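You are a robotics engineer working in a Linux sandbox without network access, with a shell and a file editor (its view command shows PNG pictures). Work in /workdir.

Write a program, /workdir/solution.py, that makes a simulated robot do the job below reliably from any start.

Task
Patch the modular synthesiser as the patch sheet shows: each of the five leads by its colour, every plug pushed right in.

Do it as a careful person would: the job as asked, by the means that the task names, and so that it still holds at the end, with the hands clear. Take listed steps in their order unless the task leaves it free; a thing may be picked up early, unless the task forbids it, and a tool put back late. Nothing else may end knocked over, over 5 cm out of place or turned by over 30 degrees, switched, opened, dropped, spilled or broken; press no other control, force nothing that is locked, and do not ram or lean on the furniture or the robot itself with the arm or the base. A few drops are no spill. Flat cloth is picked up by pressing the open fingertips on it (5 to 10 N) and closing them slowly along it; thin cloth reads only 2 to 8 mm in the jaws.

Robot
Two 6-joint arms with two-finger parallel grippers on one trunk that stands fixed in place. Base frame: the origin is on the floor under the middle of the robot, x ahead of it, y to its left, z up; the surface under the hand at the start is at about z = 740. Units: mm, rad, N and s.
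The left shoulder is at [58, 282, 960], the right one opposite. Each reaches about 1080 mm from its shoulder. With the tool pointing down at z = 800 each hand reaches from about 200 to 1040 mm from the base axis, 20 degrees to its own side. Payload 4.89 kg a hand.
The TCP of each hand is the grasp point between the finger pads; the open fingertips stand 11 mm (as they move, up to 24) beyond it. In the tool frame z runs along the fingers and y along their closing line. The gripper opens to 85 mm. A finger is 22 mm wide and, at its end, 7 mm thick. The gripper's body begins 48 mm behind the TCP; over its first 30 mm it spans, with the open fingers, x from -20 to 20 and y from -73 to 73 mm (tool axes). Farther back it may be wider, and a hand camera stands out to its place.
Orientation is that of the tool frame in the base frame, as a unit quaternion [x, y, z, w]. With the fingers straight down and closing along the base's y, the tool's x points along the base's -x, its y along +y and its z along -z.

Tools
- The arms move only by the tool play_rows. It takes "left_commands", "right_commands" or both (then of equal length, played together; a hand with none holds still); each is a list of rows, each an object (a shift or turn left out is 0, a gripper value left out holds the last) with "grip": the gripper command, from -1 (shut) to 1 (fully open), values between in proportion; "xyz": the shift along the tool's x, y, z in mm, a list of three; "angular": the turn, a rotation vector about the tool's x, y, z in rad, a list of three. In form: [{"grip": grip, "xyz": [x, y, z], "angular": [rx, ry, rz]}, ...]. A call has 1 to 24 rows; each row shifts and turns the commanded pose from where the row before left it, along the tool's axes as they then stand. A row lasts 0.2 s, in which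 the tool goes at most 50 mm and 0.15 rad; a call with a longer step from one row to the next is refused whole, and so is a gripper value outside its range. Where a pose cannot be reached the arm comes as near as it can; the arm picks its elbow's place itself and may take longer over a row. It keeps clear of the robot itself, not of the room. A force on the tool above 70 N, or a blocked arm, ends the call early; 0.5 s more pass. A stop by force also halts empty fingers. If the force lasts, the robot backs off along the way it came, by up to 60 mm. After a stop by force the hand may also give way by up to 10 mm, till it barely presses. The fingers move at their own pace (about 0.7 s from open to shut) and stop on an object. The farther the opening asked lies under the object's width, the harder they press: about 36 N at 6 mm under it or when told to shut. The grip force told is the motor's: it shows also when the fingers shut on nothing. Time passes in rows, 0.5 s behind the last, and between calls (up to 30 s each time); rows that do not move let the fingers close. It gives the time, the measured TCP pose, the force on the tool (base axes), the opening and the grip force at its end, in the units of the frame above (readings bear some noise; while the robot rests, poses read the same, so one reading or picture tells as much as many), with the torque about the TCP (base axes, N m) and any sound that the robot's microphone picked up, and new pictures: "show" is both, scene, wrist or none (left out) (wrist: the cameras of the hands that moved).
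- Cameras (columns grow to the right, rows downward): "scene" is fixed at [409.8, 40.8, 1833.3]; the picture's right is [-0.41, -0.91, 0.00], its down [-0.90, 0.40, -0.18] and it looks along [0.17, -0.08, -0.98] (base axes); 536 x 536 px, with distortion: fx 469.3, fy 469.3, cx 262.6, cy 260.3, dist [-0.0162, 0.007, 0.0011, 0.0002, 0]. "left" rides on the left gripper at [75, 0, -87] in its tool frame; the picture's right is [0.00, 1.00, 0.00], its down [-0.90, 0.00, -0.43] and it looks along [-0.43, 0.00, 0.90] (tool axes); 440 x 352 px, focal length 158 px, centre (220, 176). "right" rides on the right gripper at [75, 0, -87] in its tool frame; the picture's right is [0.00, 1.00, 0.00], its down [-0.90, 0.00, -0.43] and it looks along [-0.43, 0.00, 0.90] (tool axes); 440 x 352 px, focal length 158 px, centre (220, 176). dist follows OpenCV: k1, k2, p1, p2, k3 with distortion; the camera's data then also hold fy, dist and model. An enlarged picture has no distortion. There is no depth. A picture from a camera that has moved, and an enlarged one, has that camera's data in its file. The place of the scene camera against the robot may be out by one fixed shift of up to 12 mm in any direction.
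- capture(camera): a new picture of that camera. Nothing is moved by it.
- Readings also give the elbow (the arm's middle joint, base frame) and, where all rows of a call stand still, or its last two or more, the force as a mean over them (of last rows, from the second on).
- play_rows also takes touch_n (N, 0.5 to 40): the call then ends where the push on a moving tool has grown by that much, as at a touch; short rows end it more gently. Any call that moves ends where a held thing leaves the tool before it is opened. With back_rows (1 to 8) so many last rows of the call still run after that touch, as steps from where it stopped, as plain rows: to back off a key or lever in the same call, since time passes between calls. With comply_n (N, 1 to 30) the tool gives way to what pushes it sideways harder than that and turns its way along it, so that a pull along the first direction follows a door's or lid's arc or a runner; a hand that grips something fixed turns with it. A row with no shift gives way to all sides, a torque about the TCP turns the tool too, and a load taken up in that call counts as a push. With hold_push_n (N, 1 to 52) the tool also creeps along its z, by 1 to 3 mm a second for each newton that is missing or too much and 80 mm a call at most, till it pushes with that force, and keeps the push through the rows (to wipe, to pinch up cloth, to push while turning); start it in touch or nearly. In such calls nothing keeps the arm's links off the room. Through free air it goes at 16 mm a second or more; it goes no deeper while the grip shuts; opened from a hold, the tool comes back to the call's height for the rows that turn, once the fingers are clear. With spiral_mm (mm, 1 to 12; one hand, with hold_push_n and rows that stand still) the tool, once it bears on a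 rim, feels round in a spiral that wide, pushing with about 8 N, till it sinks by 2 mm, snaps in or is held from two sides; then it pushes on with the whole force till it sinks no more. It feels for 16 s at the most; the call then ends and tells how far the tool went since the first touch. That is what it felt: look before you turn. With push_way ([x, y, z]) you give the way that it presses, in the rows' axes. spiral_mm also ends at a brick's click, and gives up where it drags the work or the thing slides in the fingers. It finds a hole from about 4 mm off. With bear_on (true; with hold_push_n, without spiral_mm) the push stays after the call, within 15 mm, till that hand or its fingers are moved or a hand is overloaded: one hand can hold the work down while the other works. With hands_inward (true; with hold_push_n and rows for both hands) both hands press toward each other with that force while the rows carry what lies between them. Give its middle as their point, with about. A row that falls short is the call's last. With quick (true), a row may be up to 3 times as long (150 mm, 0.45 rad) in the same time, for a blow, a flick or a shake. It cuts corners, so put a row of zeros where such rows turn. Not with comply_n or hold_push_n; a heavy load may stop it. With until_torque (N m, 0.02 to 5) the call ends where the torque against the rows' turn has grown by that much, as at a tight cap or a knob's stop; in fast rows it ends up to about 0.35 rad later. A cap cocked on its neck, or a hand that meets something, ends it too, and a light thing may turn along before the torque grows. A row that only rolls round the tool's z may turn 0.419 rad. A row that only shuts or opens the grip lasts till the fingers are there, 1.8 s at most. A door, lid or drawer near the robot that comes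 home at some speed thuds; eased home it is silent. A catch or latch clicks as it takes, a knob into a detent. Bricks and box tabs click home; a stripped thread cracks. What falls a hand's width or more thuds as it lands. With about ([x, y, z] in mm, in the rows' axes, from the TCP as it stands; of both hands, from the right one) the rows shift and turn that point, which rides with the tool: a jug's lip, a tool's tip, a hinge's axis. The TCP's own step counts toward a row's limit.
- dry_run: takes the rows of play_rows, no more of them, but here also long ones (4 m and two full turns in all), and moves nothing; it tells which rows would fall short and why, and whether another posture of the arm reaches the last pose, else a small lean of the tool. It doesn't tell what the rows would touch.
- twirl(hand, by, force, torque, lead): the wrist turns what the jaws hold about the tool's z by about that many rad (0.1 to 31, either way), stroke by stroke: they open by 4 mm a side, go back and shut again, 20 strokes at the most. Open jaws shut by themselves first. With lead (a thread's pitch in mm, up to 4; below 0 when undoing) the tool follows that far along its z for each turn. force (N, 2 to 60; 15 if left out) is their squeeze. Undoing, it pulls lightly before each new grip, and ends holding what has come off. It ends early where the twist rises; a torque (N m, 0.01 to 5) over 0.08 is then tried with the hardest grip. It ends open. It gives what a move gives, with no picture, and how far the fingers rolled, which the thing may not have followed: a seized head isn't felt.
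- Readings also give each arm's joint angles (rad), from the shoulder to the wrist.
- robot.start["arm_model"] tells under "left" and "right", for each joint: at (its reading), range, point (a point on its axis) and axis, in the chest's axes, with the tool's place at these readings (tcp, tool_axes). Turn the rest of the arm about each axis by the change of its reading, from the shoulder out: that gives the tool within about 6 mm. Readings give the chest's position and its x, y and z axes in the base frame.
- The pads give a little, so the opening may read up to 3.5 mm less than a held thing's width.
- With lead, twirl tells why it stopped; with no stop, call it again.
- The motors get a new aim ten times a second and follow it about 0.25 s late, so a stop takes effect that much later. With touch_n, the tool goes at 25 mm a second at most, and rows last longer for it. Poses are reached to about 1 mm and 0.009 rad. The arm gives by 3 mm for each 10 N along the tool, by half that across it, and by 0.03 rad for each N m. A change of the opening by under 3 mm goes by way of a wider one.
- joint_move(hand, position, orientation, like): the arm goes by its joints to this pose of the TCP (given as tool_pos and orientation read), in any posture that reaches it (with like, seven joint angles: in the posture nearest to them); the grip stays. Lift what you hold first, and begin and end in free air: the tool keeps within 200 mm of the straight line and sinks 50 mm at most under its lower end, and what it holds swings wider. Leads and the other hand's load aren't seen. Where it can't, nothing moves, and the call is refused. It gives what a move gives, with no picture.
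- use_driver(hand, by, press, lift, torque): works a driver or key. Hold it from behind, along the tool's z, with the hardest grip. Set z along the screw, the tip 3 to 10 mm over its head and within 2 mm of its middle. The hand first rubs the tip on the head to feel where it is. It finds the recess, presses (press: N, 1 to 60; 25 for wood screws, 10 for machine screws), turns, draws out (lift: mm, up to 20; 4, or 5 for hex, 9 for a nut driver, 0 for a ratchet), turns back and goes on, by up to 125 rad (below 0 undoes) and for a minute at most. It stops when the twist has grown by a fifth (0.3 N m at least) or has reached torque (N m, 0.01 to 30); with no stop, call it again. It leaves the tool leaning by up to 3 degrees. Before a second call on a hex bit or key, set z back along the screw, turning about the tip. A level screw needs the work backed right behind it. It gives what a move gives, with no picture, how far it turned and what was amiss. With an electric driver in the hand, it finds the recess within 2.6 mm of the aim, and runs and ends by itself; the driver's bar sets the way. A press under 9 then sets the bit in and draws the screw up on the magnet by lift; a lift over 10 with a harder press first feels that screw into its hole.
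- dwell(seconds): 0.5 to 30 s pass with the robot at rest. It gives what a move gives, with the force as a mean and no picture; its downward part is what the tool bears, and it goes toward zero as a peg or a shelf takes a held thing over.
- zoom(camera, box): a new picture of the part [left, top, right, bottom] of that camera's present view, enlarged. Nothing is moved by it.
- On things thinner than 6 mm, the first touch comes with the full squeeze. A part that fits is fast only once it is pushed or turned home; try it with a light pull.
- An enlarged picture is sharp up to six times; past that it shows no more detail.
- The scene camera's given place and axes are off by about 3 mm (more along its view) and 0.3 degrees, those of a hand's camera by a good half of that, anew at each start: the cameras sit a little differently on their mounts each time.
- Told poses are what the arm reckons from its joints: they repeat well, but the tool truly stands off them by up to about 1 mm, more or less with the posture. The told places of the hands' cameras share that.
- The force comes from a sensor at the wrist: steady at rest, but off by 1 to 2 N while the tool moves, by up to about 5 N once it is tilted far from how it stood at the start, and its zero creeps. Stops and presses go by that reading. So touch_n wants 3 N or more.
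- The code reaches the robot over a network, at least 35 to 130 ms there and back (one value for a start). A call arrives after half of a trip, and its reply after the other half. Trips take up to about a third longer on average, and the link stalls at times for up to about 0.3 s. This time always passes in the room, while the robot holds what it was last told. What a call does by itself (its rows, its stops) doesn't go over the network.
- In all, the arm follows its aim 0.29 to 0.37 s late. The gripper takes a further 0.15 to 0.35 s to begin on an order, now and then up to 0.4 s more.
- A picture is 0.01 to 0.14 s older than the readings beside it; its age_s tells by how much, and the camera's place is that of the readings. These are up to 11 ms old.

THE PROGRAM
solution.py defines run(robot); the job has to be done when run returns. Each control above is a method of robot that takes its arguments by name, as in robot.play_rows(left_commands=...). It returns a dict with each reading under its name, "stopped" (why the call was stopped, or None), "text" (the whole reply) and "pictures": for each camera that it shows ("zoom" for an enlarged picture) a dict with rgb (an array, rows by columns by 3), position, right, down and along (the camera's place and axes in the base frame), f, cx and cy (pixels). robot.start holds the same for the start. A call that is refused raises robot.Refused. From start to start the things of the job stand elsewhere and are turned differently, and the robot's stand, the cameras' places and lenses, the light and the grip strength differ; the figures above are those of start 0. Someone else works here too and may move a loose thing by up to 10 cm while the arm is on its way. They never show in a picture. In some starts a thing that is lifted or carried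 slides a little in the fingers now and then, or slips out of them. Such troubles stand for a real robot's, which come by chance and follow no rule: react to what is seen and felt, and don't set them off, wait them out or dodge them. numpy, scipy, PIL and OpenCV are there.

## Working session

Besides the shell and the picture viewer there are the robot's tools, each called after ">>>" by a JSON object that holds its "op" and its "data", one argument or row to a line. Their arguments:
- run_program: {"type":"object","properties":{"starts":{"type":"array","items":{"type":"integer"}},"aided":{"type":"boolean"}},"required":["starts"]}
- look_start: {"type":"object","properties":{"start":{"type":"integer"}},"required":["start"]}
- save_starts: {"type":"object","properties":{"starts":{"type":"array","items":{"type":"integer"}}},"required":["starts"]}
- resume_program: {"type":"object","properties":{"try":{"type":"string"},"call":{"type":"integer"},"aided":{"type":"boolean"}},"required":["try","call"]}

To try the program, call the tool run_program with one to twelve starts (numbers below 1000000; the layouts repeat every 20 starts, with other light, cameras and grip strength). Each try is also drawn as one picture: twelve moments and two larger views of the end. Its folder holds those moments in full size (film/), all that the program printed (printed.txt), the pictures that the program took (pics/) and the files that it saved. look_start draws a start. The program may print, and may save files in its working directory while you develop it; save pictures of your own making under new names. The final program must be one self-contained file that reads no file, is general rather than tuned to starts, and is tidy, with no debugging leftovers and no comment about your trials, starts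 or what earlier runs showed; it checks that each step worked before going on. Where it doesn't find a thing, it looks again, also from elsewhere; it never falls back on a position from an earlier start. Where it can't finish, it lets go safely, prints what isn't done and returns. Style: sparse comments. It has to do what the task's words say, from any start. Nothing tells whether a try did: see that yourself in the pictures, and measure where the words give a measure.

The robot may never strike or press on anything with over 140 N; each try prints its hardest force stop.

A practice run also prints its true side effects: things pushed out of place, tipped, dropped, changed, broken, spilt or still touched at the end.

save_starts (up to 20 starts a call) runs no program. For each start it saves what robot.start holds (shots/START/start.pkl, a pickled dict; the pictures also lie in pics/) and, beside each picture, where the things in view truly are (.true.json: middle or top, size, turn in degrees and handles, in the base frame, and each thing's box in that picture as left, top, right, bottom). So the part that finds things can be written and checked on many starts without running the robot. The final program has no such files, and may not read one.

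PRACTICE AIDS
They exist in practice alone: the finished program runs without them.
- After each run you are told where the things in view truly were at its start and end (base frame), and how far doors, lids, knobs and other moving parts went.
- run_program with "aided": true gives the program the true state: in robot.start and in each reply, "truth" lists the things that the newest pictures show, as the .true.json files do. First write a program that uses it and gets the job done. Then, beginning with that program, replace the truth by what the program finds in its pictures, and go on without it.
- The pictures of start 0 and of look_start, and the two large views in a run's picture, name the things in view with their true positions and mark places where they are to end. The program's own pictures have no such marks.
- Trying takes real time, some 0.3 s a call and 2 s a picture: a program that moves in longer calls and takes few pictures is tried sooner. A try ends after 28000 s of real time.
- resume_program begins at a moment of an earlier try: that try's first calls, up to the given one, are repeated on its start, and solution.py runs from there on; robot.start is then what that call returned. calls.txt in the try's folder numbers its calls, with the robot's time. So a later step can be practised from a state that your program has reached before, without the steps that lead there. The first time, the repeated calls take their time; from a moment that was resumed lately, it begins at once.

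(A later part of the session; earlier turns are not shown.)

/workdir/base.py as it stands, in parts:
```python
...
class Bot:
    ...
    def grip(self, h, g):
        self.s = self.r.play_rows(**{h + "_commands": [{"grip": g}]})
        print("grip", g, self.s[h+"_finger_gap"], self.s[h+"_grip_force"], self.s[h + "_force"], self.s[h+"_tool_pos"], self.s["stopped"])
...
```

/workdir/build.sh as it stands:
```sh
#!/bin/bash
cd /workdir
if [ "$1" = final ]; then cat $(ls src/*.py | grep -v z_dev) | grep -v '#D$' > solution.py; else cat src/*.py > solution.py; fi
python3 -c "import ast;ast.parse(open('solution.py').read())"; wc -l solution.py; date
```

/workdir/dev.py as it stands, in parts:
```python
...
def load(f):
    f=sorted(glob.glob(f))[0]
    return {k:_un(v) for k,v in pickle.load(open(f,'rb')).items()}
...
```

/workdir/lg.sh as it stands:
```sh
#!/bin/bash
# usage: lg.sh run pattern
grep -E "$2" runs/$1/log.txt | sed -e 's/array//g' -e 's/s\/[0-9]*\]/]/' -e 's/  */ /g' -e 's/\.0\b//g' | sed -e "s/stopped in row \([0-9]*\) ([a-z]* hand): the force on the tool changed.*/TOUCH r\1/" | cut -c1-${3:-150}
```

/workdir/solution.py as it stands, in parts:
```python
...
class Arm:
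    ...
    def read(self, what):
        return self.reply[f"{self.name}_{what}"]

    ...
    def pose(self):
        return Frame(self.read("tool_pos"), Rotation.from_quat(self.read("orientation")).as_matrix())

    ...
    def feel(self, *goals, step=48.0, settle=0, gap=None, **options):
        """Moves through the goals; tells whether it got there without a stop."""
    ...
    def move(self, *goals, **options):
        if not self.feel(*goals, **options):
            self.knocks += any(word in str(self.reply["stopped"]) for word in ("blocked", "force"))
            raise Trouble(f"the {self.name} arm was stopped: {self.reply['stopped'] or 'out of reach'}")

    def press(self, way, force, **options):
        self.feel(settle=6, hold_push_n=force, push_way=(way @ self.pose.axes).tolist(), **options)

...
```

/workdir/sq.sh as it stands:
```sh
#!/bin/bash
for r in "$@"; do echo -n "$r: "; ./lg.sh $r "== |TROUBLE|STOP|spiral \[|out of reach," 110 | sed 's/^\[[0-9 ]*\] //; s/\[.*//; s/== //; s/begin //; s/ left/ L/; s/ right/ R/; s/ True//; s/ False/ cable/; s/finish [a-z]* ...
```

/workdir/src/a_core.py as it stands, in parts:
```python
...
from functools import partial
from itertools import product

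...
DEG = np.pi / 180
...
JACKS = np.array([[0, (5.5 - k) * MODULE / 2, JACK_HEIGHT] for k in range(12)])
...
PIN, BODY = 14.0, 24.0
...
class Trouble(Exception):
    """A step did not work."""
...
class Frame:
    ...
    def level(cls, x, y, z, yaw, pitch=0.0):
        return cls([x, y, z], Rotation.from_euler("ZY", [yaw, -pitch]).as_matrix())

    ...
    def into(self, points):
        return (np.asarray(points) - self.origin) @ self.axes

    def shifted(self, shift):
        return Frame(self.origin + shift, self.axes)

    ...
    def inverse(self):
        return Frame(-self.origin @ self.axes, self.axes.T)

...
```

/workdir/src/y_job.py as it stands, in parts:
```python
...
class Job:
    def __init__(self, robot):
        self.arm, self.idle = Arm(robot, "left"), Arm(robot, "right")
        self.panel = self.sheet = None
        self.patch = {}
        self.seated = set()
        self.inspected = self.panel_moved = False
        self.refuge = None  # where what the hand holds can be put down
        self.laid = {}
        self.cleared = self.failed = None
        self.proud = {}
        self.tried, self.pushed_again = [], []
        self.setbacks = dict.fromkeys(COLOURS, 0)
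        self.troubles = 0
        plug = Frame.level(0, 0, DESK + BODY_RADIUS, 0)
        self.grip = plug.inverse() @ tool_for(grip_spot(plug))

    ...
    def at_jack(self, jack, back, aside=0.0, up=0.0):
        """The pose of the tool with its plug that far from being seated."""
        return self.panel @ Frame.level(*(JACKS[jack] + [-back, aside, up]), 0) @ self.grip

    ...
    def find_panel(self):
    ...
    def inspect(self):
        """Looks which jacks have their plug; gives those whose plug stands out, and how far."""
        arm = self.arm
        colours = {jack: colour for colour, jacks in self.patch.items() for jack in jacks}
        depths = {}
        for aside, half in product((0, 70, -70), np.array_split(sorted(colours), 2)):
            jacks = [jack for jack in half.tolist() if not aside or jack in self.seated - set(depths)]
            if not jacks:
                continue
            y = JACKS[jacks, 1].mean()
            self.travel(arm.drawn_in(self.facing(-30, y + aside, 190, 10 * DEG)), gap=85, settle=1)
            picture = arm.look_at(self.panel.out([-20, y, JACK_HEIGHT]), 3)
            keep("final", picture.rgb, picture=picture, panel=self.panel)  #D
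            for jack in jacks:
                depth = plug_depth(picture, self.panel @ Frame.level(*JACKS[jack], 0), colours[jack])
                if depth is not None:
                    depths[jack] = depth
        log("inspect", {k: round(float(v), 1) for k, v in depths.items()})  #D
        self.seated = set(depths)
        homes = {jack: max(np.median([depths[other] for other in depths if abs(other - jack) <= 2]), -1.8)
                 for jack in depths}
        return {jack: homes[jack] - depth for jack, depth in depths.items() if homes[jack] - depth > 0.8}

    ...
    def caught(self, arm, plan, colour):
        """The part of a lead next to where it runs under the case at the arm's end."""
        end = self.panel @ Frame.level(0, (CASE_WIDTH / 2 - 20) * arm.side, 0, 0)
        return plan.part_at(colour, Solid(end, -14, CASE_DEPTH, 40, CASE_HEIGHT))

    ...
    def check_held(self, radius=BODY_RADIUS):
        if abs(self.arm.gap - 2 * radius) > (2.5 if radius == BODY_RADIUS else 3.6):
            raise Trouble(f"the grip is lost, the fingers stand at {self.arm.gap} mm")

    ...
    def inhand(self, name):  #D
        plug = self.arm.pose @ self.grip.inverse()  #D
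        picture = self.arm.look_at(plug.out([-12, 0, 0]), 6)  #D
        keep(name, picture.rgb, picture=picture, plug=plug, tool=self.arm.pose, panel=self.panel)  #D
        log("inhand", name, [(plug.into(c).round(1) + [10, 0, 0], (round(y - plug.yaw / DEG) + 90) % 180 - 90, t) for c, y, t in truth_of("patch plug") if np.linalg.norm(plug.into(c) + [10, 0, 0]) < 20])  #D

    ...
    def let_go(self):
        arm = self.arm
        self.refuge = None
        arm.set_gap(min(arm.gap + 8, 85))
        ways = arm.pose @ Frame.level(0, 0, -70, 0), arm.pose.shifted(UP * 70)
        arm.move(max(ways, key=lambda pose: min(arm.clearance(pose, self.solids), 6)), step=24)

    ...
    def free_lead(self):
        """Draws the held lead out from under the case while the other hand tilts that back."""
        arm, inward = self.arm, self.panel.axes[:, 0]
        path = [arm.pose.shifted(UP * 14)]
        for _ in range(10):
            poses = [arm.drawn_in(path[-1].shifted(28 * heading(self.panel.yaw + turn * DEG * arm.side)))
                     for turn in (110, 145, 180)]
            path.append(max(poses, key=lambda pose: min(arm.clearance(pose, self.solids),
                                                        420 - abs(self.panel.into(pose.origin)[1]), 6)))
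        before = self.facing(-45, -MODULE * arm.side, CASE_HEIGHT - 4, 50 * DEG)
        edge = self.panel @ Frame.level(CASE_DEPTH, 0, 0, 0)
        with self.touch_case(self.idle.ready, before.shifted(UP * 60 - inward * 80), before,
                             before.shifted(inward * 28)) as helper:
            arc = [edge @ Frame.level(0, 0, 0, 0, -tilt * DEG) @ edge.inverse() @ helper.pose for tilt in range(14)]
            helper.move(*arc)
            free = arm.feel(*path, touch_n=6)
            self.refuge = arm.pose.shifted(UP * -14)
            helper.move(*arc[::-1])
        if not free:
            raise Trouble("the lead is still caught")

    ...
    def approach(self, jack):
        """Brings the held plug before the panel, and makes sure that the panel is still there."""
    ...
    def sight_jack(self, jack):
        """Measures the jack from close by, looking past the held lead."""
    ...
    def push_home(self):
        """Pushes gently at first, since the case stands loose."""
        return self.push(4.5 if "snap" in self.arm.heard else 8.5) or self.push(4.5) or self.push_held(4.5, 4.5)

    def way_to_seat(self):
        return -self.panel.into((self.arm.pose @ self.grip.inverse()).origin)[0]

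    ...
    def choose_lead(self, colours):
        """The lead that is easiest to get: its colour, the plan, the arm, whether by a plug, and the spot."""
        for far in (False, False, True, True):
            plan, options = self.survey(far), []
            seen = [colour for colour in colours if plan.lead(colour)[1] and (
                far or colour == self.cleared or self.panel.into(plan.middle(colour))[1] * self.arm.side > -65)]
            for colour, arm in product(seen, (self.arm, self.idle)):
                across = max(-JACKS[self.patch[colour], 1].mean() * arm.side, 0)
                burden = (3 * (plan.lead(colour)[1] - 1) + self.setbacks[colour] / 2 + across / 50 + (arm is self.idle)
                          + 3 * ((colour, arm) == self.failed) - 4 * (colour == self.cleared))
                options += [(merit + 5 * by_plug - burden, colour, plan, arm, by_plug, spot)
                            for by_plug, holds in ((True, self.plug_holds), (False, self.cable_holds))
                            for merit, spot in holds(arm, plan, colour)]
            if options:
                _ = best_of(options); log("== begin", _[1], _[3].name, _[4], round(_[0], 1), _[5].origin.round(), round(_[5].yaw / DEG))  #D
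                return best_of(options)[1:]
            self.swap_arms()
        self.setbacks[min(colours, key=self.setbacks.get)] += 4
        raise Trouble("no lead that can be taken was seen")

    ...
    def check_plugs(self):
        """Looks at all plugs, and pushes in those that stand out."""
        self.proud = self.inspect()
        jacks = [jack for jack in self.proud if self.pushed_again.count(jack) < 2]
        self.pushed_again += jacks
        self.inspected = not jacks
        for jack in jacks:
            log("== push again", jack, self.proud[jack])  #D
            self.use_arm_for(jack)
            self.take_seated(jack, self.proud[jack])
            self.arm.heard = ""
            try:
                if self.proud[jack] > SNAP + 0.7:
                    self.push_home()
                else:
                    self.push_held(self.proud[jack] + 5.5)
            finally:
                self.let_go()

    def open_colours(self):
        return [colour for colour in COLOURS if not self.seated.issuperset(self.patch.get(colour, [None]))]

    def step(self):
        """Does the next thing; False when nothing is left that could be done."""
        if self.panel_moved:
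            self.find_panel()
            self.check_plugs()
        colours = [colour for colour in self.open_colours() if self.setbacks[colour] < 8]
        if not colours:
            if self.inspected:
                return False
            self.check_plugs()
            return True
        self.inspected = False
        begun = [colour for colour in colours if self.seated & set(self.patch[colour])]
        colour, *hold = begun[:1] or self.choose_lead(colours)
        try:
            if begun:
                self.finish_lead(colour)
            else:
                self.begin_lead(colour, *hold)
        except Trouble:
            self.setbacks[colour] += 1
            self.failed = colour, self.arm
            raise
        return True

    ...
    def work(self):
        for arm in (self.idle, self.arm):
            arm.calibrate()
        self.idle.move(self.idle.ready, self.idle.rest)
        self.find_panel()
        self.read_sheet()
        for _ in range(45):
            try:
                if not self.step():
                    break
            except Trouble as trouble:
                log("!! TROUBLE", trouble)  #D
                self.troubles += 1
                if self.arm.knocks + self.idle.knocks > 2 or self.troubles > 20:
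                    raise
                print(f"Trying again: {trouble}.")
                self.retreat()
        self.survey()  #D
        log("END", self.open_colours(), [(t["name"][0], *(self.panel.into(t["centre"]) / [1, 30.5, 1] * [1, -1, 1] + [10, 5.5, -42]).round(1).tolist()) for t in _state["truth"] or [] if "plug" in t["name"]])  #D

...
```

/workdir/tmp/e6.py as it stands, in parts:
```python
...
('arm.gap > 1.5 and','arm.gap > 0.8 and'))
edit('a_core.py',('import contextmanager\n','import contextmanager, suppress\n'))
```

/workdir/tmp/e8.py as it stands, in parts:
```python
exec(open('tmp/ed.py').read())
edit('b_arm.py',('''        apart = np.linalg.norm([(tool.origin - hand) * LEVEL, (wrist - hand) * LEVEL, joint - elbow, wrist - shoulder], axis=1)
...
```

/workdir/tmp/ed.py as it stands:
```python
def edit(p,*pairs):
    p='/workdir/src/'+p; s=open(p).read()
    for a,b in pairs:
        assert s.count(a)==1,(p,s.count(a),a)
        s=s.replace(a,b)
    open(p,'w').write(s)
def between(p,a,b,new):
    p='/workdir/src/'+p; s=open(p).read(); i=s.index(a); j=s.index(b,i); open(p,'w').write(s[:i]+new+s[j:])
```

View /workdir/tmp/m.png

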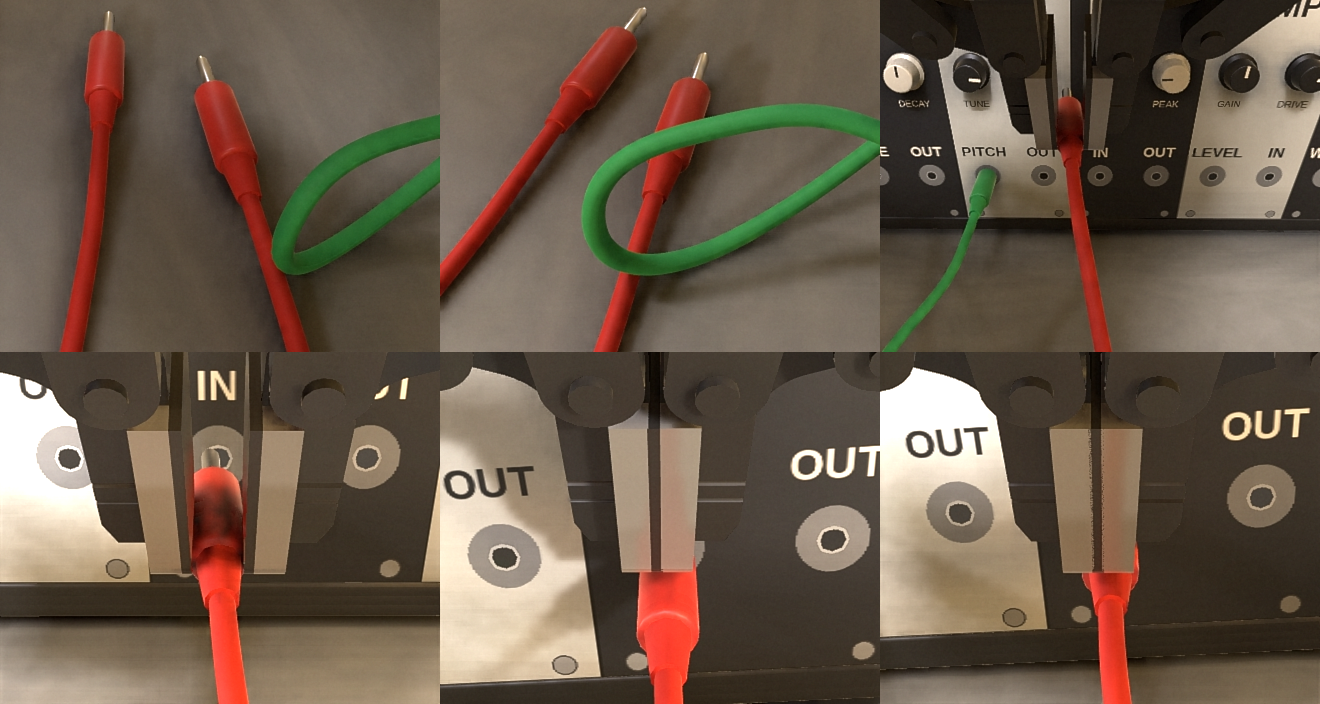

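```bash
cd /workdir && grep -h -B12 -A3 "TROUBLE the lead snagged" runs/025_start71/log.txt | grep -v "keep\|hold " | cut -c1-230; grep -c "TROUBLE" runs/02[0-2]_*/log.txt runs/029_*/log.txt | grep -v ":0"; grep -h TROUBLE runs/02[0-2]_*/log.txt runs/029_*/log.txt | cut -c1-160; grep -n "def plug_in" -A28 src/y_job.py | cut -c1-140
```

```text
[348 472s/500] == begin red right False -0.5 [601. 225. 744.] 33
[349 476s/502]   . l 8 [378.9 249.5 991.1] 0 F [1.7 0.  0.3] gap 85.0    
[350 479s/503]   . l 10 [ 328.6  660.5 1119.8] 20 F [ 1.3 -0.2  0.2] gap 85.0    
[351 482s/504]   . r 8 [ 379.5 -249.4  988. ] 0 F [-0.2  0.2  0. ] gap 84.6    
[352 484s/505]   . r 12 [599.4 224.5 840.8] 33 F [0.1 0.6 0.6] gap 19.5    
[353 486s/506]   . r 2 [599.1 223.8 789. ] 33 F [0.2 0.7 0.6] gap 11.7    
[354 487s/507]   . r 3 [598.8 223.5 773. ] 33 F [0.3 0.9 0.8] gap 11.7 {'touch_n': 6}   
[355 489s/509]   . r 9 [598.9 223.5 766.9] 33 F [0.4 0.5 1.4] gap 11.7 {'touch_n': 4}  stopped in row 7 (right hand): the force on the tool changed by as much as was asked; the commanded pose now lies on the row's lin 
[355 489s/509] touch height 0.2 rise 0.0
[356 490s/511]   . r 1 [598.8 223.6 766.9] 33 F [0.  0.9 1.1] gap 2.7    
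[357 495s/520]   . r 16 [599.8 223.4 862.6] 33 F [ 1.   0.2 -1. ] gap 2.7 {'touch_n': 7}  stopped in row 4 (right hand): the force on the tool changed by as much as was asked; the commanded pose now lies on the row's lin 
[357 495s/520] !! TROUBLE the lead snagged or slipped as it was lifted
[358 496s/522]   . r 1 [597.9 223.6 836.8] 33 F [0.3 1.2 1.1] gap 2.7    
[359 500s/527]   . r 14 [599.1 224.5 770.1] 33 F [0. 1. 1.] gap 2.7 {'touch_n': 6}   
[360 502s/531]   . r 1 [599.  224.4 770. ] 33 F [-0.3  0.9  0.9] gap 10.9    
runs/020_start47/log.txt:1
runs/020_start54/log.txt:2
[116 146s/171] !! TROUBLE the grip is lost, the fingers stand at 1.6 mm
[278 366s/472] !! TROUBLE the right arm was stopped: out of reach
[281 370s/478] !! TROUBLE the left arm was stopped: stopped in row 4 (left hand): the held thing left the tool; the commanded pose is now the measured one
442:    def plug_in(self, jack):
443-        arm = self.arm
444-        self.approach(jack)
445-        for _ in range(2):
446-            self.sight_jack(jack)
447-            self.inhand("h1")  #D
448-            arm.move(self.at_jack(jack, PIN + 9, 0, 8), self.at_jack(jack, PIN + 6), step=20, settle=1)
449-            arm.heard = ""
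450-            arm.feel(self.at_jack(jack, -3), step=2, touch_n=7)
451-            log("touched", jack, round(self.way_to_seat(), 1), arm.heard)  #D
452-            if self.way_to_seat() > PIN / 2:
453-                arm.press(self.panel.axes[:, 0], 10, spiral_mm=5)
454-                log("spiral", (self.panel.into((arm.pose @ self.grip.inverse()).origin) - JACKS[jack]).round(1), arm.heard)  #D
455-            if self.way_to_seat() < PIN - 4 and self.push_home():
456-                self.let_go()
457-                if "pop" in arm.heard:
458-                    raise Trouble("the plug came out again")
459-                self.seated.add(jack)
460-                return
461-            arm.move(arm.pose.shifted(self.panel.axes[:, 0] * -(PIN + 8)), step=6)
462-        arm.move(self.at_jack(jack, 60, 0, 60), step=25)
463-        raise Trouble(f"the plug did not snap into jack {jack + 1}")
464-
465-    def unplug(self, jack):
466-        self.take_seated(jack)
467-        self.choose_refuge(self.arm.pose)
468-        self.arm.move(self.at_jack(jack, PIN + 16), step=5)
469-        self.check_held()
470-        self.seated.discard(jack)
```

```bash
cd /workdir && ./sq.sh 025_start71 019_start51; python3 - <<'E'
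import json,glob
last=None
for f in sorted(glob.glob('/workdir/runs/026_start1711/pics/*.json'))[8:]:
    d=json.load(open(f)); 
    p=[round(x) for x in d['position']]
    if last is None or max(abs(a-b) for a,b in zip(p,last))>3: print(f.split('/')[-1][:3], p, end=' | ')
    last=p
E
awk '{ if($4=="zoom"){z++} else { if(z){printf "(%dz) ", z; z=0}; printf "%s ", $2}}' runs/026_start1711/calls.txt
```

```text
025_start71: green L 8.3 |MOVED 21 31 -6|!! TROUBLE the synthesiser has been moved|yellow L 5.1 |HALF|f0|green R 5 |f4|blue R 8.4 |f8|white R 4.4 |f9|red R cable -0.5 |!! TROUBLE the lead snagged or slipped as it was lifted|red L cable -0.4 |red L 11.2 |f5|push again 0 1.7608759121902318|push again 2 5.331168387252567|
019_start51: green 8.3 |f1|red cable -1.5 |red 7.5 |f5|yellow 5 |f0|blue 8.4 |f8|white 4.5 |f9|spiral |
015 [533, 18, 1161] | 018 [565, 258, 1308] | 033 [474, 431, 876] | 035 [432, 330, 875] | 047 [454, 65, 955] | 049 [496, 79, 901] | 059 [404, 228, 1108] | 065 [411, 125, 874] | 067 [516, 159, 876] | 075 [455, 155, 955] | 077 [496, 172, 901] | 087 [563, 259, 1309] | 101 [502, -21, 874] | 103 [500, -132, 876] | 115 [454, 126, 956] | 117 [496, 141, 900] | 126 [404, 290, 1109] | 132 [436, 150, 875] | 134 [536, 197, 875] | 141 [454, 188, 956] | 143 [496, 202, 900] | 152 [566, 261, 1309] | 182 [601, -241, 1308] | 196 [721, -263, 875] | 198 [674, -363, 875] | 208 [454, 96, 956] | 210 [498, 110, 902] | 219 [425, -70, 1108] | 224 [545, 45, 874] | 226 [436, 59, 875] | 233 [453, -56, 954] | 235 [496, -41, 901] | 245 [601, -240, 1308] | 258 [703, -236, 875] | 260 [672, -342, 876] | 280 [454, -27, 954] | 282 [496, -10, 900] | 291 [426, -192, 1108] | 296 [539, -84, 875] | 298 [433, -52, 876] | 304 [455, -88, 954] | 306 [496, -72, 900] | 315 [601, -241, 1308] | 331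 [600, 281, 1307] | 381 [389, 52, 874] | 383 [498, 49, 876] | 393 [453, 4, 955] | 396 [496, 18, 900] | 404 [424, -163, 1108] | 409 [528, -46, 875] | 411 [422, -15, 876] | 417 [456, 34, 954] | 420 [499, 50, 900] | 428 [557, 126, 1004] | 430 [558, -27, 1004] | 1.6 (1z) 2.6 (1z) 6.2 8.2 (1z) 10.7 (1z) 12.5 (1z) 14.7 (2z) 17.3 (12z) 22.9 (1z) 24.6 (1z) 26.1 27.4 29.3 30.8 49.6 50.9 54.8 56.5 (1z) 58.1 (1z) 59.9 62.5 63.6 64.5 66.5 68.0 70.1 (4z) 74.7 (1z) 76.4 (1z) 77.9 79.3 81.3 82.8 87.1 (1z) 88.6 (1z) 90.4 93.2 94.3 95.2 96.9 98.2 100.7 (12z) 106.1 (1z) 107.9 (1z) 109.4 110.8 113.0 114.3 132.6 136.7 140.7 142.3 (1z) 143.9 (1z) 145.7 148.3 149.4 150.3 151.6 152.9 155.0 (4z) 159.9 (1z) 161.6 (1z) 163.1 164.4 166.4 167.9 172.2 (1z) 173.8 (1z) 175.5 178.1 179.2 180.1 181.4 182.7 185.2 (12z) 189.2 191.9 194.2 197.5 199.2 200.8 203.0 204.3 209.2 210.1 213.6 214.9 216.2 219.1 221.6 (12z) 226.4 (1z) 228.1 (1z) 229.6 230.9 233.0 234.3 256.6 259.1 263.0 264.5 (1z) 266.1 (1z) 267.9 270.6 271.7 272.7 274.0 275.3 277.4 (4z) 281.9 (1z) 283.6 (1z) 285.1 286.6 288.5 289.8 293.7 (1z) 295.3 (1z) 297.1 299.0 308.7 309.8 310.7 312.7 314.0 316.7 (12z) 321.2 (1z) 322.9 (1z) 324.8 326.1 328.3 329.6 332.5 334.6 335.9 338.6 341.9 354.3 357.8 362.7 383.1 384.6 388.5 390.0 (1z) 391.6 (1z) 393.4 396.0 397.1 398.0 400.2 401.5 403.6 (4z) 408.2 (1z) 409.9 (1z) 411.4 412.9 414.8 416.1 420.4 (1z) 422.0 (1z) 424.0 426.6 427.6 428.6 429.9 431.2 433.9 (12z) 437.5 439.8 442.5 445.0 (15z) 449.8 450.9 452.2 454.3 455.6 457.9 460.0 461.4 464.0 467.3 479.8 483.3 487.8 508.1 509.9 514.8 516.1 517.4 520.7 (12z) 526.6 (1z) 528.3 (1z) 529.9 531.2 533.1 535.5 553.8 557.8 561.7 563.2 (1z) 564.8 (1z) 566.5 569.1 570.2 571.1 572.8 574.3 576.4 (4z) 581.1 (1z) 582.8 (1z) 584.4 585.7 587.9 589.4 593.5 (1z) 595.0 (1z) 596.8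 599.5 600.6 601.5 603.2 604.5 606.0 (1z) 607.9 (1z) 611.5 615.1 
```

View /workdir/runs/026_start1711/film.png

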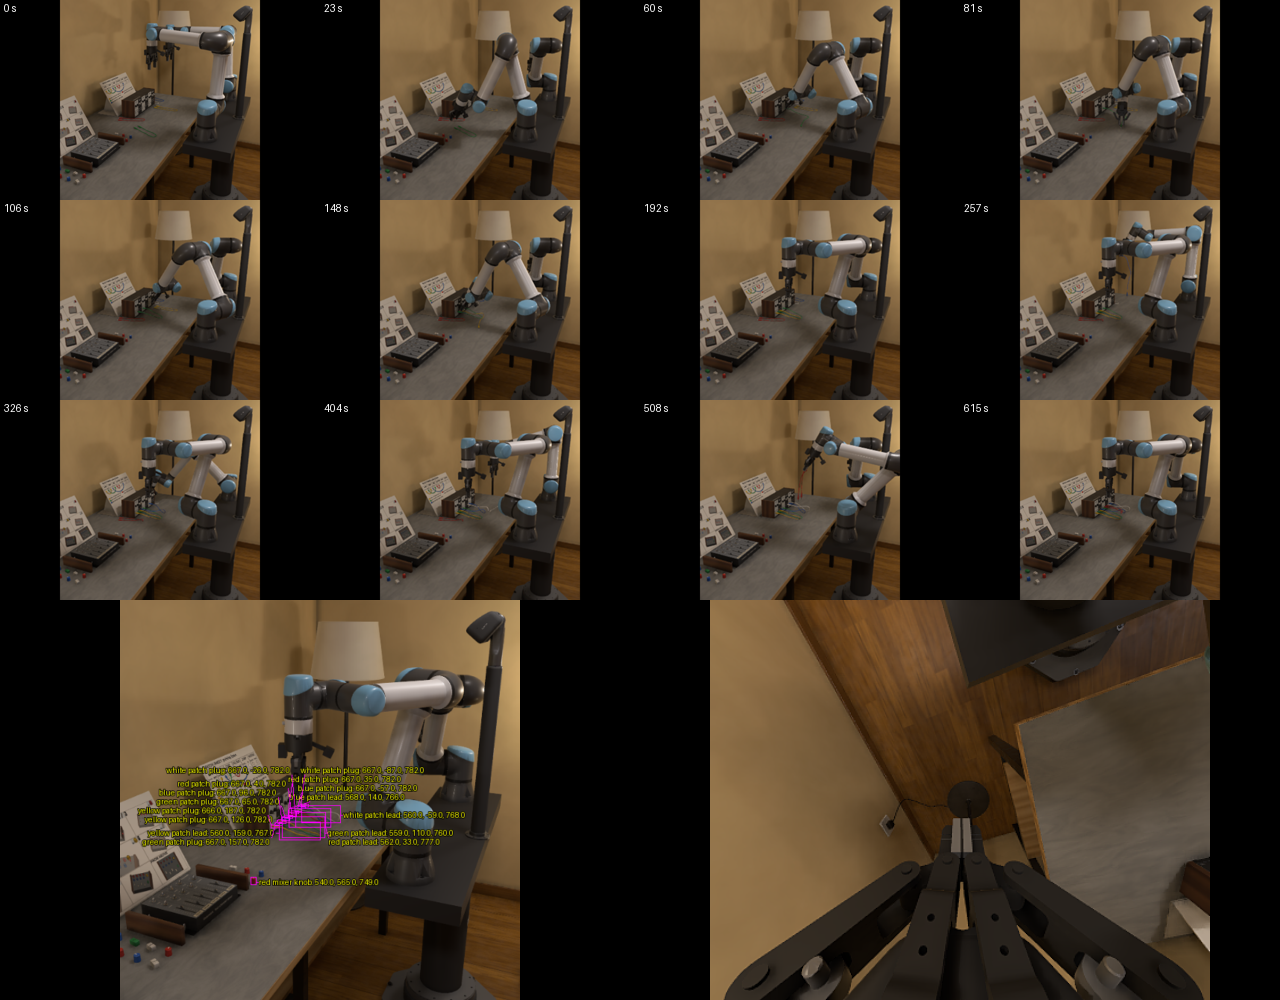

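```bash
cd /workdir && python3 - <<'E'
exec(open('tmp/ed.py').read())
between('y_job.py','    def plug_in(self, jack):','    def unplug','''    def insert(self, jack):
        """Feels the plug into the jack; tells whether it has snapped in."""
        arm = self.arm
        arm.heard = ""
        self.entered.add(jack)
        try:
            arm.feel(self.at_jack(jack, -3), step=2, touch_n=7)
            log("touched", jack, round(self.way_to_seat(), 1), arm.heard)  #D
            if self.way_to_seat() > PIN / 2:
                self.check_held()
                arm.press(self.panel.axes[:, 0], 10, spiral_mm=5)
                log("spiral", (self.panel.into((arm.pose @ self.grip.inverse()).origin) - JACKS[jack]).round(1), arm.heard)  #D
            return self.way_to_seat() < PIN - 4 and self.push_home()
        except Trouble:
            self.let_go()
            raise

    def plug_in(self, jack):
        arm = self.arm
        self.approach(jack)
        for _ in range(2):
            self.sight_jack(jack)
            self.inhand("h1")  #D
            arm.move(self.at_jack(jack, PIN + 9, 0, 8), self.at_jack(jack, PIN + 6), step=20, settle=1)
            if self.insert(jack):
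                self.let_go()
                if "pop" in arm.heard:
                    raise Trouble("the plug came out again")
                self.seated.add(jack)
                return
            arm.move(arm.pose.shifted(self.panel.axes[:, 0] * -(PIN + 8)), step=6)
        arm.move(self.at_jack(jack, 60, 0, 60), step=25)
        raise Trouble(f"the plug did not snap into jack {jack + 1}")

''')
edit('y_job.py',
('''        self.seated = set()
        self.inspected = self.panel_moved = False
''','''        self.entered, self.seated = set(), set()
        self.inspected = self.unsure = self.panel_moved = False
'''),
('jack in self.seated - set(depths)]','jack in self.entered - set(depths)]'),
('''        arm, inward = self.arm, self.panel.axes[:, 0]
        arm.move(arm.pose.shifted(inward * depth), step=4.5)
''','''        arm, inward = self.arm, self.panel.axes[:, 0]
        self.check_held()
        arm.move(arm.pose.shifted(inward * depth), step=4.5)
'''),
('''            for colour, arm in product(seen, (self.arm, self.idle)):
''','''            for colour, (arm, other) in product(seen, permutations((self.arm, self.idle))):
'''),
('''                          + 3 * ((colour, arm) == self.failed) - 4 * (colour == self.cleared))
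''','''                          + 3 * ((colour, arm) == self.failed) - 4 * (colour == self.cleared)
                          + 6 * self.caught(other, plan, colour).any())
'''),
('''        self.proud = self.inspect()
        jacks = [jack for jack in self.proud if self.pushed_again.count(jack) < 2]
''','''        self.proud, self.unsure = self.inspect(), False
        jacks = [jack for jack in self.proud if self.pushed_again.count(jack) < 3]
'''),
('''            self.find_panel()
            self.check_plugs()
        colours = [colour for colour in self.open_colours() if self.setbacks[colour] < 8]
''','''            self.find_panel()
        if self.unsure:
            self.check_plugs()
        colours = ([colour for colour in self.open_colours() if self.setbacks[colour] < 8]
                   or [colour for colour in self.open_colours() if self.setbacks[colour] < 13])
'''),
('''                self.troubles += 1
''','''                self.troubles += 1
                self.unsure = bool(self.entered)
'''))
edit('a_core.py',('from itertools import product','from itertools import permutations, product'))
E
cat > tmp/pitch_tail.py <<'E'

_rng = {}
_pick = Job.pick_up
def pick(self, spot, radius, rise=0.0):
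    rng = _rng.setdefault("r", np.random.default_rng(int(self.arm.robot.start["pictures"]["left"]["rgb"].sum())))
    if radius > 3 and rng.random() < 0.45 and _rng.get("n", 0) < 5:
        _rng["n"] = _rng.get("n", 0) + 1
        p, r = rng.uniform(5, 11), rng.uniform(0, 2.5)
        log("== PITCH", round(p), round(r, 1))
        return _pick(self, spot @ Frame.level(-rng.uniform(0, 2), 0, 0, 0, p * DEG), radius, rise + r)
    return _pick(self, spot, radius, rise)
Job.pick_up = pick
E
./build.sh; cat src/*.py tmp/pitch_tail.py > solution.py
```

```text
1356 solution.py
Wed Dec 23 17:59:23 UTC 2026
```

>>> {"op": "run_program", "data": {
  "starts": [2102,91,80,86,94,99],
  "aided": true
}}

```text
start 2102: the program ran to its end; ended at 784 s after 548 calls; force stops 0; side effects: none; picture: runs/034_start2102/film.png
truly, at the start (base frame, mm): yellow patch lead middle [509.0, -189.0, 742.0]; yellow patch plug middle [623.0, -198.0, 745.0], turned 76.0 degrees; yellow patch plug middle [613.0, -235.0, 745.0], turned 76.0 degrees; green patch lead middle [720.0, 318.0, 742.0]; green patch plug middle [821.0, 347.0, 745.0], turned 113.0 degrees; green patch plug middle [836.0, 312.0, 745.0], turned 113.0 degrees; blue patch lead middle [733.0, -371.0, 742.0]; blue patch plug middle [846.0, -360.0, 745.0], turned 86.0 degrees; blue patch plug middle [843.0, -398.0, 745.0], turned 86.0 degrees; red patch lead middle [606.0, 237.0, 742.0]; red patch plug middle [703.0, 297.0, 745.0], turned 111.0 degrees; red patch plug middle [717.0, 262.0, 745.0], turned 112.0 degrees; white patch lead middle [725.0, -292.0, 742.0]; white patch plug middle [838.0, -304.0, 745.0], turned 94.0 degrees; modular synthesiser middle [732.0, 30.0, 812.0], turned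 -88.0 degrees
truly, at the end (base frame, mm): yellow patch lead middle [561.0, 154.0, 765.0]; yellow patch plug middle [670.0, 135.0, 782.0], turned -88.0 degrees; yellow patch plug middle [668.0, 196.0, 782.0], turned -88.0 degrees; green patch lead middle [570.0, 99.0, 769.0]; green patch plug middle [672.0, 74.0, 782.0], turned 92.0 degrees; green patch plug middle [669.0, 166.0, 782.0], turned -89.0 degrees; blue patch lead middle [568.0, 34.0, 765.0]; blue patch plug middle [671.0, 105.0, 782.0], turned 92.0 degrees; blue patch plug middle [675.0, -47.0, 782.0], turned 91.0 degrees; red patch lead middle [564.0, 23.0, 761.0]; red patch plug middle [673.0, 44.0, 782.0], turned 92.0 degrees; red patch plug middle [673.0, 13.0, 782.0], turned 92.0 degrees; white patch lead middle [567.0, -50.0, 764.0]; white patch plug middle [676.0, -78.0, 782.0], turned -88.0 degrees; white patch plug middle [674.0, -17.0, 782.0], turned -88.0 degrees; red mixer knob middle [540.0, 565.0, 749.0], turned -156.0 degrees
Trying again: the grip is lost, the fingers stand at 6.5 mm.
Trying again: the left arm was stopped: stopped in row 7 (left hand): the held thing left the tool; the commanded pose is now the measured one.
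Trying again: the grip is lost, the fingers stand at 0.0 mm.
All five leads are patched.

start 91: the program ran to its end; ended at 733 s after 492 calls; force stops 0; side effects: none; picture: runs/034_start91/film.png
truly, at the start (base frame, mm): yellow patch lead middle [513.0, -95.0, 742.0]; yellow patch plug middle [625.0, -77.0, 745.0], turned 89.0 degrees; yellow patch plug middle [625.0, -115.0, 745.0], turned 89.0 degrees; green patch lead middle [471.0, 394.0, 742.0]; green patch plug middle [581.0, 369.0, 745.0], turned 67.0 degrees; green patch plug middle [567.0, 333.0, 745.0], turned 67.0 degrees; blue patch lead middle [709.0, -301.0, 742.0]; blue patch plug middle [808.0, -364.0, 745.0], turned 65.0 degrees; red patch lead middle [666.0, 230.0, 743.0]; red patch plug middle [764.0, 288.0, 745.0], turned 111.0 degrees; red patch plug middle [778.0, 253.0, 745.0], turned 111.0 degrees; white patch lead middle [723.0, -220.0, 742.0]; modular synthesiser middle [725.0, 19.0, 812.0], turned -90.0 degrees
truly, at the end (base frame, mm): yellow patch lead middle [565.0, 148.0, 762.0]; yellow patch plug middle [670.0, 125.0, 782.0], turned 91.0 degrees; yellow patch plug middle [668.0, 186.0, 782.0], turned 92.0 degrees; green patch lead middle [562.0, 106.0, 760.0]; green patch plug middle [669.0, 155.0, 782.0], turned 91.0 degrees; green patch plug middle [671.0, 64.0, 782.0], turned 91.0 degrees; blue patch lead middle [581.0, 16.0, 765.0]; blue patch plug middle [674.0, -58.0, 782.0], turned 91.0 degrees; blue patch plug middle [670.0, 94.0, 782.0], turned 92.0 degrees; red patch lead middle [566.0, 9.0, 764.0]; red patch plug middle [673.0, 3.0, 782.0], turned 91.0 degrees; red patch plug middle [672.0, 33.0, 782.0], turned -89.0 degrees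; white patch lead middle [568.0, -60.0, 768.0]; white patch plug middle [675.0, -89.0, 782.0], turned -90.0 degrees; white patch plug middle [674.0, -28.0, 782.0], turned 91.0 degrees; red mixer knob middle [540.0, 565.0, 749.0], turned -156.0 degrees
Trying again: the plug did not snap into jack 9.
All five leads are patched.

start 80: the program ran to its end; ended at 791 s after 523 calls; force stops 0; side effects: none; picture: runs/034_start80/film.png
truly, at the start (base frame, mm): yellow patch lead middle [543.0, -167.0, 742.0]; yellow patch plug middle [647.0, -120.0, 745.0], turned 104.0 degrees; yellow patch plug middle [657.0, -157.0, 745.0], turned 104.0 degrees; green patch lead middle [643.0, 392.0, 742.0]; green patch plug middle [754.0, 367.0, 745.0], turned 68.0 degrees; green patch plug middle [740.0, 331.0, 745.0], turned 68.0 degrees; blue patch lead middle [594.0, -343.0, 742.0]; blue patch plug middle [704.0, -373.0, 745.0], turned 65.0 degrees; blue patch plug middle [688.0, -408.0, 745.0], turned 65.0 degrees; red patch lead middle [538.0, 253.0, 742.0]; red patch plug middle [640.0, 302.0, 745.0], turned 106.0 degrees; red patch plug middle [651.0, 265.0, 745.0], turned 106.0 degrees; white patch lead middle [741.0, -215.0, 742.0]; white patch plug middle [843.0, -265.0, 745.0], turned 54.0 degrees; white patch plug middle [821.0, -296.0, 745.0], turned 54.0 degrees; modular synthesiser middle [784.0, 34.0, 812.0], turned -84.0 degrees
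truly, at the end (base frame, mm): yellow patch lead middle [614.0, 156.0, 769.0]; yellow patch plug middle [723.0, 136.0, 782.0], turned 94.0 degrees; yellow patch plug middle [718.0, 197.0, 782.0], turned -86.0 degrees; green patch lead middle [617.0, 118.0, 759.0]; green patch plug middle [720.0, 167.0, 782.0], turned 95.0 degrees; green patch plug middle [728.0, 76.0, 782.0], turned 94.0 degrees; blue patch lead middle [631.0, 17.0, 769.0]; blue patch plug middle [737.0, -46.0, 782.0], turned -86.0 degrees; blue patch plug middle [725.0, 106.0, 782.0], turned 95.0 degrees; red patch lead middle [624.0, 17.0, 766.0]; red patch plug middle [732.0, 15.0, 782.0], turned 94.0 degrees; red patch plug middle [730.0, 45.0, 782.0], turned -86.0 degrees; white patch lead middle [632.0, -53.0, 766.0]; white patch plug middle [740.0, -77.0, 782.0], turned -80.0 degrees; white patch plug middle [735.0, -16.0, 782.0], turned 95.0 degrees
Trying again: the plug did not snap into jack 5.
Trying again: the grip is lost, the fingers stand at 6.8 mm.
All five leads are patched.

start 86: the program ran to its end; ended at 934 s after 650 calls; force stops 0; side effects: none; picture: runs/034_start86/film.png
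truly, at the start (base frame, mm): yellow patch lead middle [609.0, -226.0, 742.0]; yellow patch plug middle [720.0, -205.0, 745.0], turned 94.0 degrees; yellow patch plug middle [723.0, -243.0, 745.0], turned 94.0 degrees; green patch lead middle [443.0, 398.0, 742.0]; green patch plug middle [554.0, 373.0, 745.0], turned 67.0 degrees; green patch plug middle [539.0, 337.0, 745.0], turned 67.0 degrees; blue patch lead middle [573.0, -442.0, 742.0]; blue patch plug middle [672.0, -386.0, 745.0], turned 110.0 degrees; blue patch plug middle [685.0, -422.0, 745.0], turned 110.0 degrees; red patch lead middle [583.0, 297.0, 742.0]; red patch plug middle [698.0, 297.0, 745.0], turned 78.0 degrees; white patch lead middle [432.0, -293.0, 742.0]; white patch plug middle [539.0, -255.0, 745.0], turned 100.0 degrees; white patch plug middle [546.0, -292.0, 745.0], turned 100.0 degrees; modular synthesiser middle [646.0, 24.0, 812.0], turned -87.0 degrees
truly, at the end (base frame, mm): yellow patch lead middle [483.0, 135.0, 775.0]; yellow patch plug middle [587.0, 127.0, 782.0], turned 94.0 degrees; yellow patch plug middle [583.0, 187.0, 782.0], turned 96.0 degrees; green patch lead middle [487.0, 108.0, 764.0]; green patch plug middle [585.0, 157.0, 782.0], turned 92.0 degrees; green patch plug middle [592.0, 66.0, 782.0], turned -86.0 degrees; blue patch lead middle [490.0, 14.0, 762.0]; blue patch plug middle [589.0, 96.0, 782.0], turned 94.0 degrees; blue patch plug middle [600.0, -56.0, 782.0], turned 94.0 degrees; red patch lead middle [487.0, 5.0, 762.0]; red patch plug middle [594.0, 36.0, 782.0], turned 94.0 degrees; red patch plug middle [596.0, 5.0, 782.0], turned 94.0 degrees; white patch lead middle [492.0, -61.0, 760.0]; white patch plug middle [598.0, -25.0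, 782.0], turned 94.0 degrees; white patch plug middle [603.0, -86.0, 782.0], turned 94.0 degrees; red mixer knob middle [490.0, 565.0, 749.0], turned -156.0 degrees
Trying again: the grip is lost, the fingers stand at 6.8 mm.
Trying again: the plug did not snap into jack 7.
Trying again: the grip is lost, the fingers stand at 7.2 mm.
Trying again: the grip is lost, the fingers stand at 7.2 mm.
All five leads are patched.

start 94: the program ran to its end; ended at 1103 s after 787 calls; force stops 0; side effects: none; picture: runs/034_start94/film.png
truly, at the start (base frame, mm): yellow patch lead middle [582.0, -83.0, 742.0]; yellow patch plug middle [694.0, -61.0, 745.0], turned 92.0 degrees; yellow patch plug middle [695.0, -99.0, 745.0], turned 92.0 degrees; green patch lead middle [699.0, 422.0, 742.0]; green patch plug middle [800.0, 469.0, 745.0], turned 111.0 degrees; green patch plug middle [814.0, 433.0, 745.0], turned 111.0 degrees; blue patch lead middle [621.0, -320.0, 742.0]; blue patch plug middle [724.0, -272.0, 745.0], turned 106.0 degrees; blue patch plug middle [735.0, -308.0, 745.0], turned 106.0 degrees; red patch lead middle [539.0, 342.0, 742.0]; red patch plug middle [644.0, 385.0, 745.0], turned 103.0 degrees; red patch plug middle [652.0, 348.0, 745.0], turned 103.0 degrees; white patch lead middle [544.0, -239.0, 742.0]; white patch plug middle [631.0, -166.0, 745.0], turned 120.0 degrees; white patch plug middle [650.0, -199.0, 745.0], turned 120.0 degrees; modular synthesiser middle [800.0, 123.0, 812.0], turned -91.0 degrees
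truly, at the end (base frame, mm): yellow patch lead middle [646.0, 267.0, 769.0]; yellow patch plug middle [752.0, 232.0, 782.0], turned 88.0 degrees; yellow patch plug middle [755.0, 292.0, 782.0], turned -92.0 degrees; green patch lead middle [645.0, 224.0, 758.0]; green patch plug middle [754.0, 262.0, 782.0], turned 88.0 degrees; green patch plug middle [750.0, 171.0, 782.0], turned 88.0 degrees; blue patch lead middle [645.0, 129.0, 762.0]; blue patch plug middle [751.0, 201.0, 782.0], turned 88.0 degrees; blue patch plug middle [746.0, 49.0, 782.0], turned 88.0 degrees; red patch lead middle [642.0, 135.0, 763.0]; red patch plug middle [748.0, 110.0, 782.0], turned -92.0 degrees; red patch plug middle [749.0, 140.0, 782.0], turned -93.0 degrees; white patch lead middle [637.0, 55.0, 762.0]; white patch plug middle [747.0, 79.0, 782.0], turned 88.0 degrees; white patch plug middle [745.0, 18.0, 782.0], turned 88.0 degrees
Trying again: the plug did not snap into jack 5.
Trying again: the plug did not snap into jack 6.
Trying again: the left arm was stopped: stopped in row 4 (left hand): the held thing left the tool; the commanded pose is now the measured one.
Trying again: the grip is lost, the fingers stand at 0.0 mm.
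Trying again: the red plug cannot be gripped as it lies.
Trying again: the red plug cannot be gripped as it lies.
All five leads are patched.

start 99: the program ran to its end; ended at 1019 s after 692 calls; force stops 1, the hardest at 70 N; side effects: none; picture: runs/034_start99/film.png
truly, at the start (base frame, mm): yellow patch lead middle [539.0, -116.0, 742.0]; yellow patch plug middle [651.0, -141.0, 745.0], turned 68.0 degrees; yellow patch plug middle [636.0, -176.0, 745.0], turned 68.0 degrees; green patch lead middle [600.0, 426.0, 742.0]; green patch plug middle [714.0, 431.0, 745.0], turned 83.0 degrees; green patch plug middle [709.0, 393.0, 745.0], turned 83.0 degrees; blue patch lead middle [647.0, -323.0, 742.0]; blue patch plug middle [760.0, -308.0, 745.0], turned 88.0 degrees; blue patch plug middle [759.0, -346.0, 745.0], turned 88.0 degrees; red patch lead middle [611.0, 280.0, 742.0]; red patch plug middle [710.0, 337.0, 745.0], turned 110.0 degrees; red patch plug middle [723.0, 301.0, 745.0], turned 110.0 degrees; white patch lead middle [641.0, -204.0, 742.0]; white patch plug middle [755.0, -216.0, 745.0], turned 72.0 degrees; white patch plug middle [743.0, -252.0, 745.0], turned 72.0 degrees; blue mixer knob middle [590.0, 562.0, 749.0], turned -147.0 degrees
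truly, at the end (base frame, mm): yellow patch lead middle [611.0, 209.0, 762.0]; yellow patch plug middle [719.0, 181.0, 782.0], turned -91.0 degrees; yellow patch plug middle [720.0, 242.0, 782.0], turned -91.0 degrees; green patch lead middle [610.0, 169.0, 760.0]; green patch plug middle [719.0, 212.0, 782.0], turned 89.0 degrees; green patch plug middle [717.0, 120.0, 782.0], turned 89.0 degrees; blue patch lead middle [612.0, 77.0, 762.0]; blue patch plug middle [718.0, 151.0, 782.0], turned 89.0 degrees; blue patch plug middle [715.0, -1.0, 782.0], turned 89.0 degrees; red patch lead middle [607.0, 73.0, 760.0]; red patch plug middle [716.0, 90.0, 782.0], turned 89.0 degrees; red patch plug middle [716.0, 59.0, 782.0], turned 89.0 degrees; white patch lead middle [608.0, -3.0, 761.0]; white patch plug middle [714.0, -32.0, 782.0], turned 89.0 degrees; white patch plug middle [715.0, 29.0, 782.0], turned 88.0 degrees
Trying again: the plug did not snap into jack 1.
Trying again: jack 8 was not seen.
Trying again: the grip is lost, the fingers stand at 5.9 mm.
Trying again: the left arm was stopped: stopped in row 1 (left hand): the force on the tool passed its limit at 70 N (the readings are from after the stop); the commanded pose is now the measured one.
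All five leads are patched.
```

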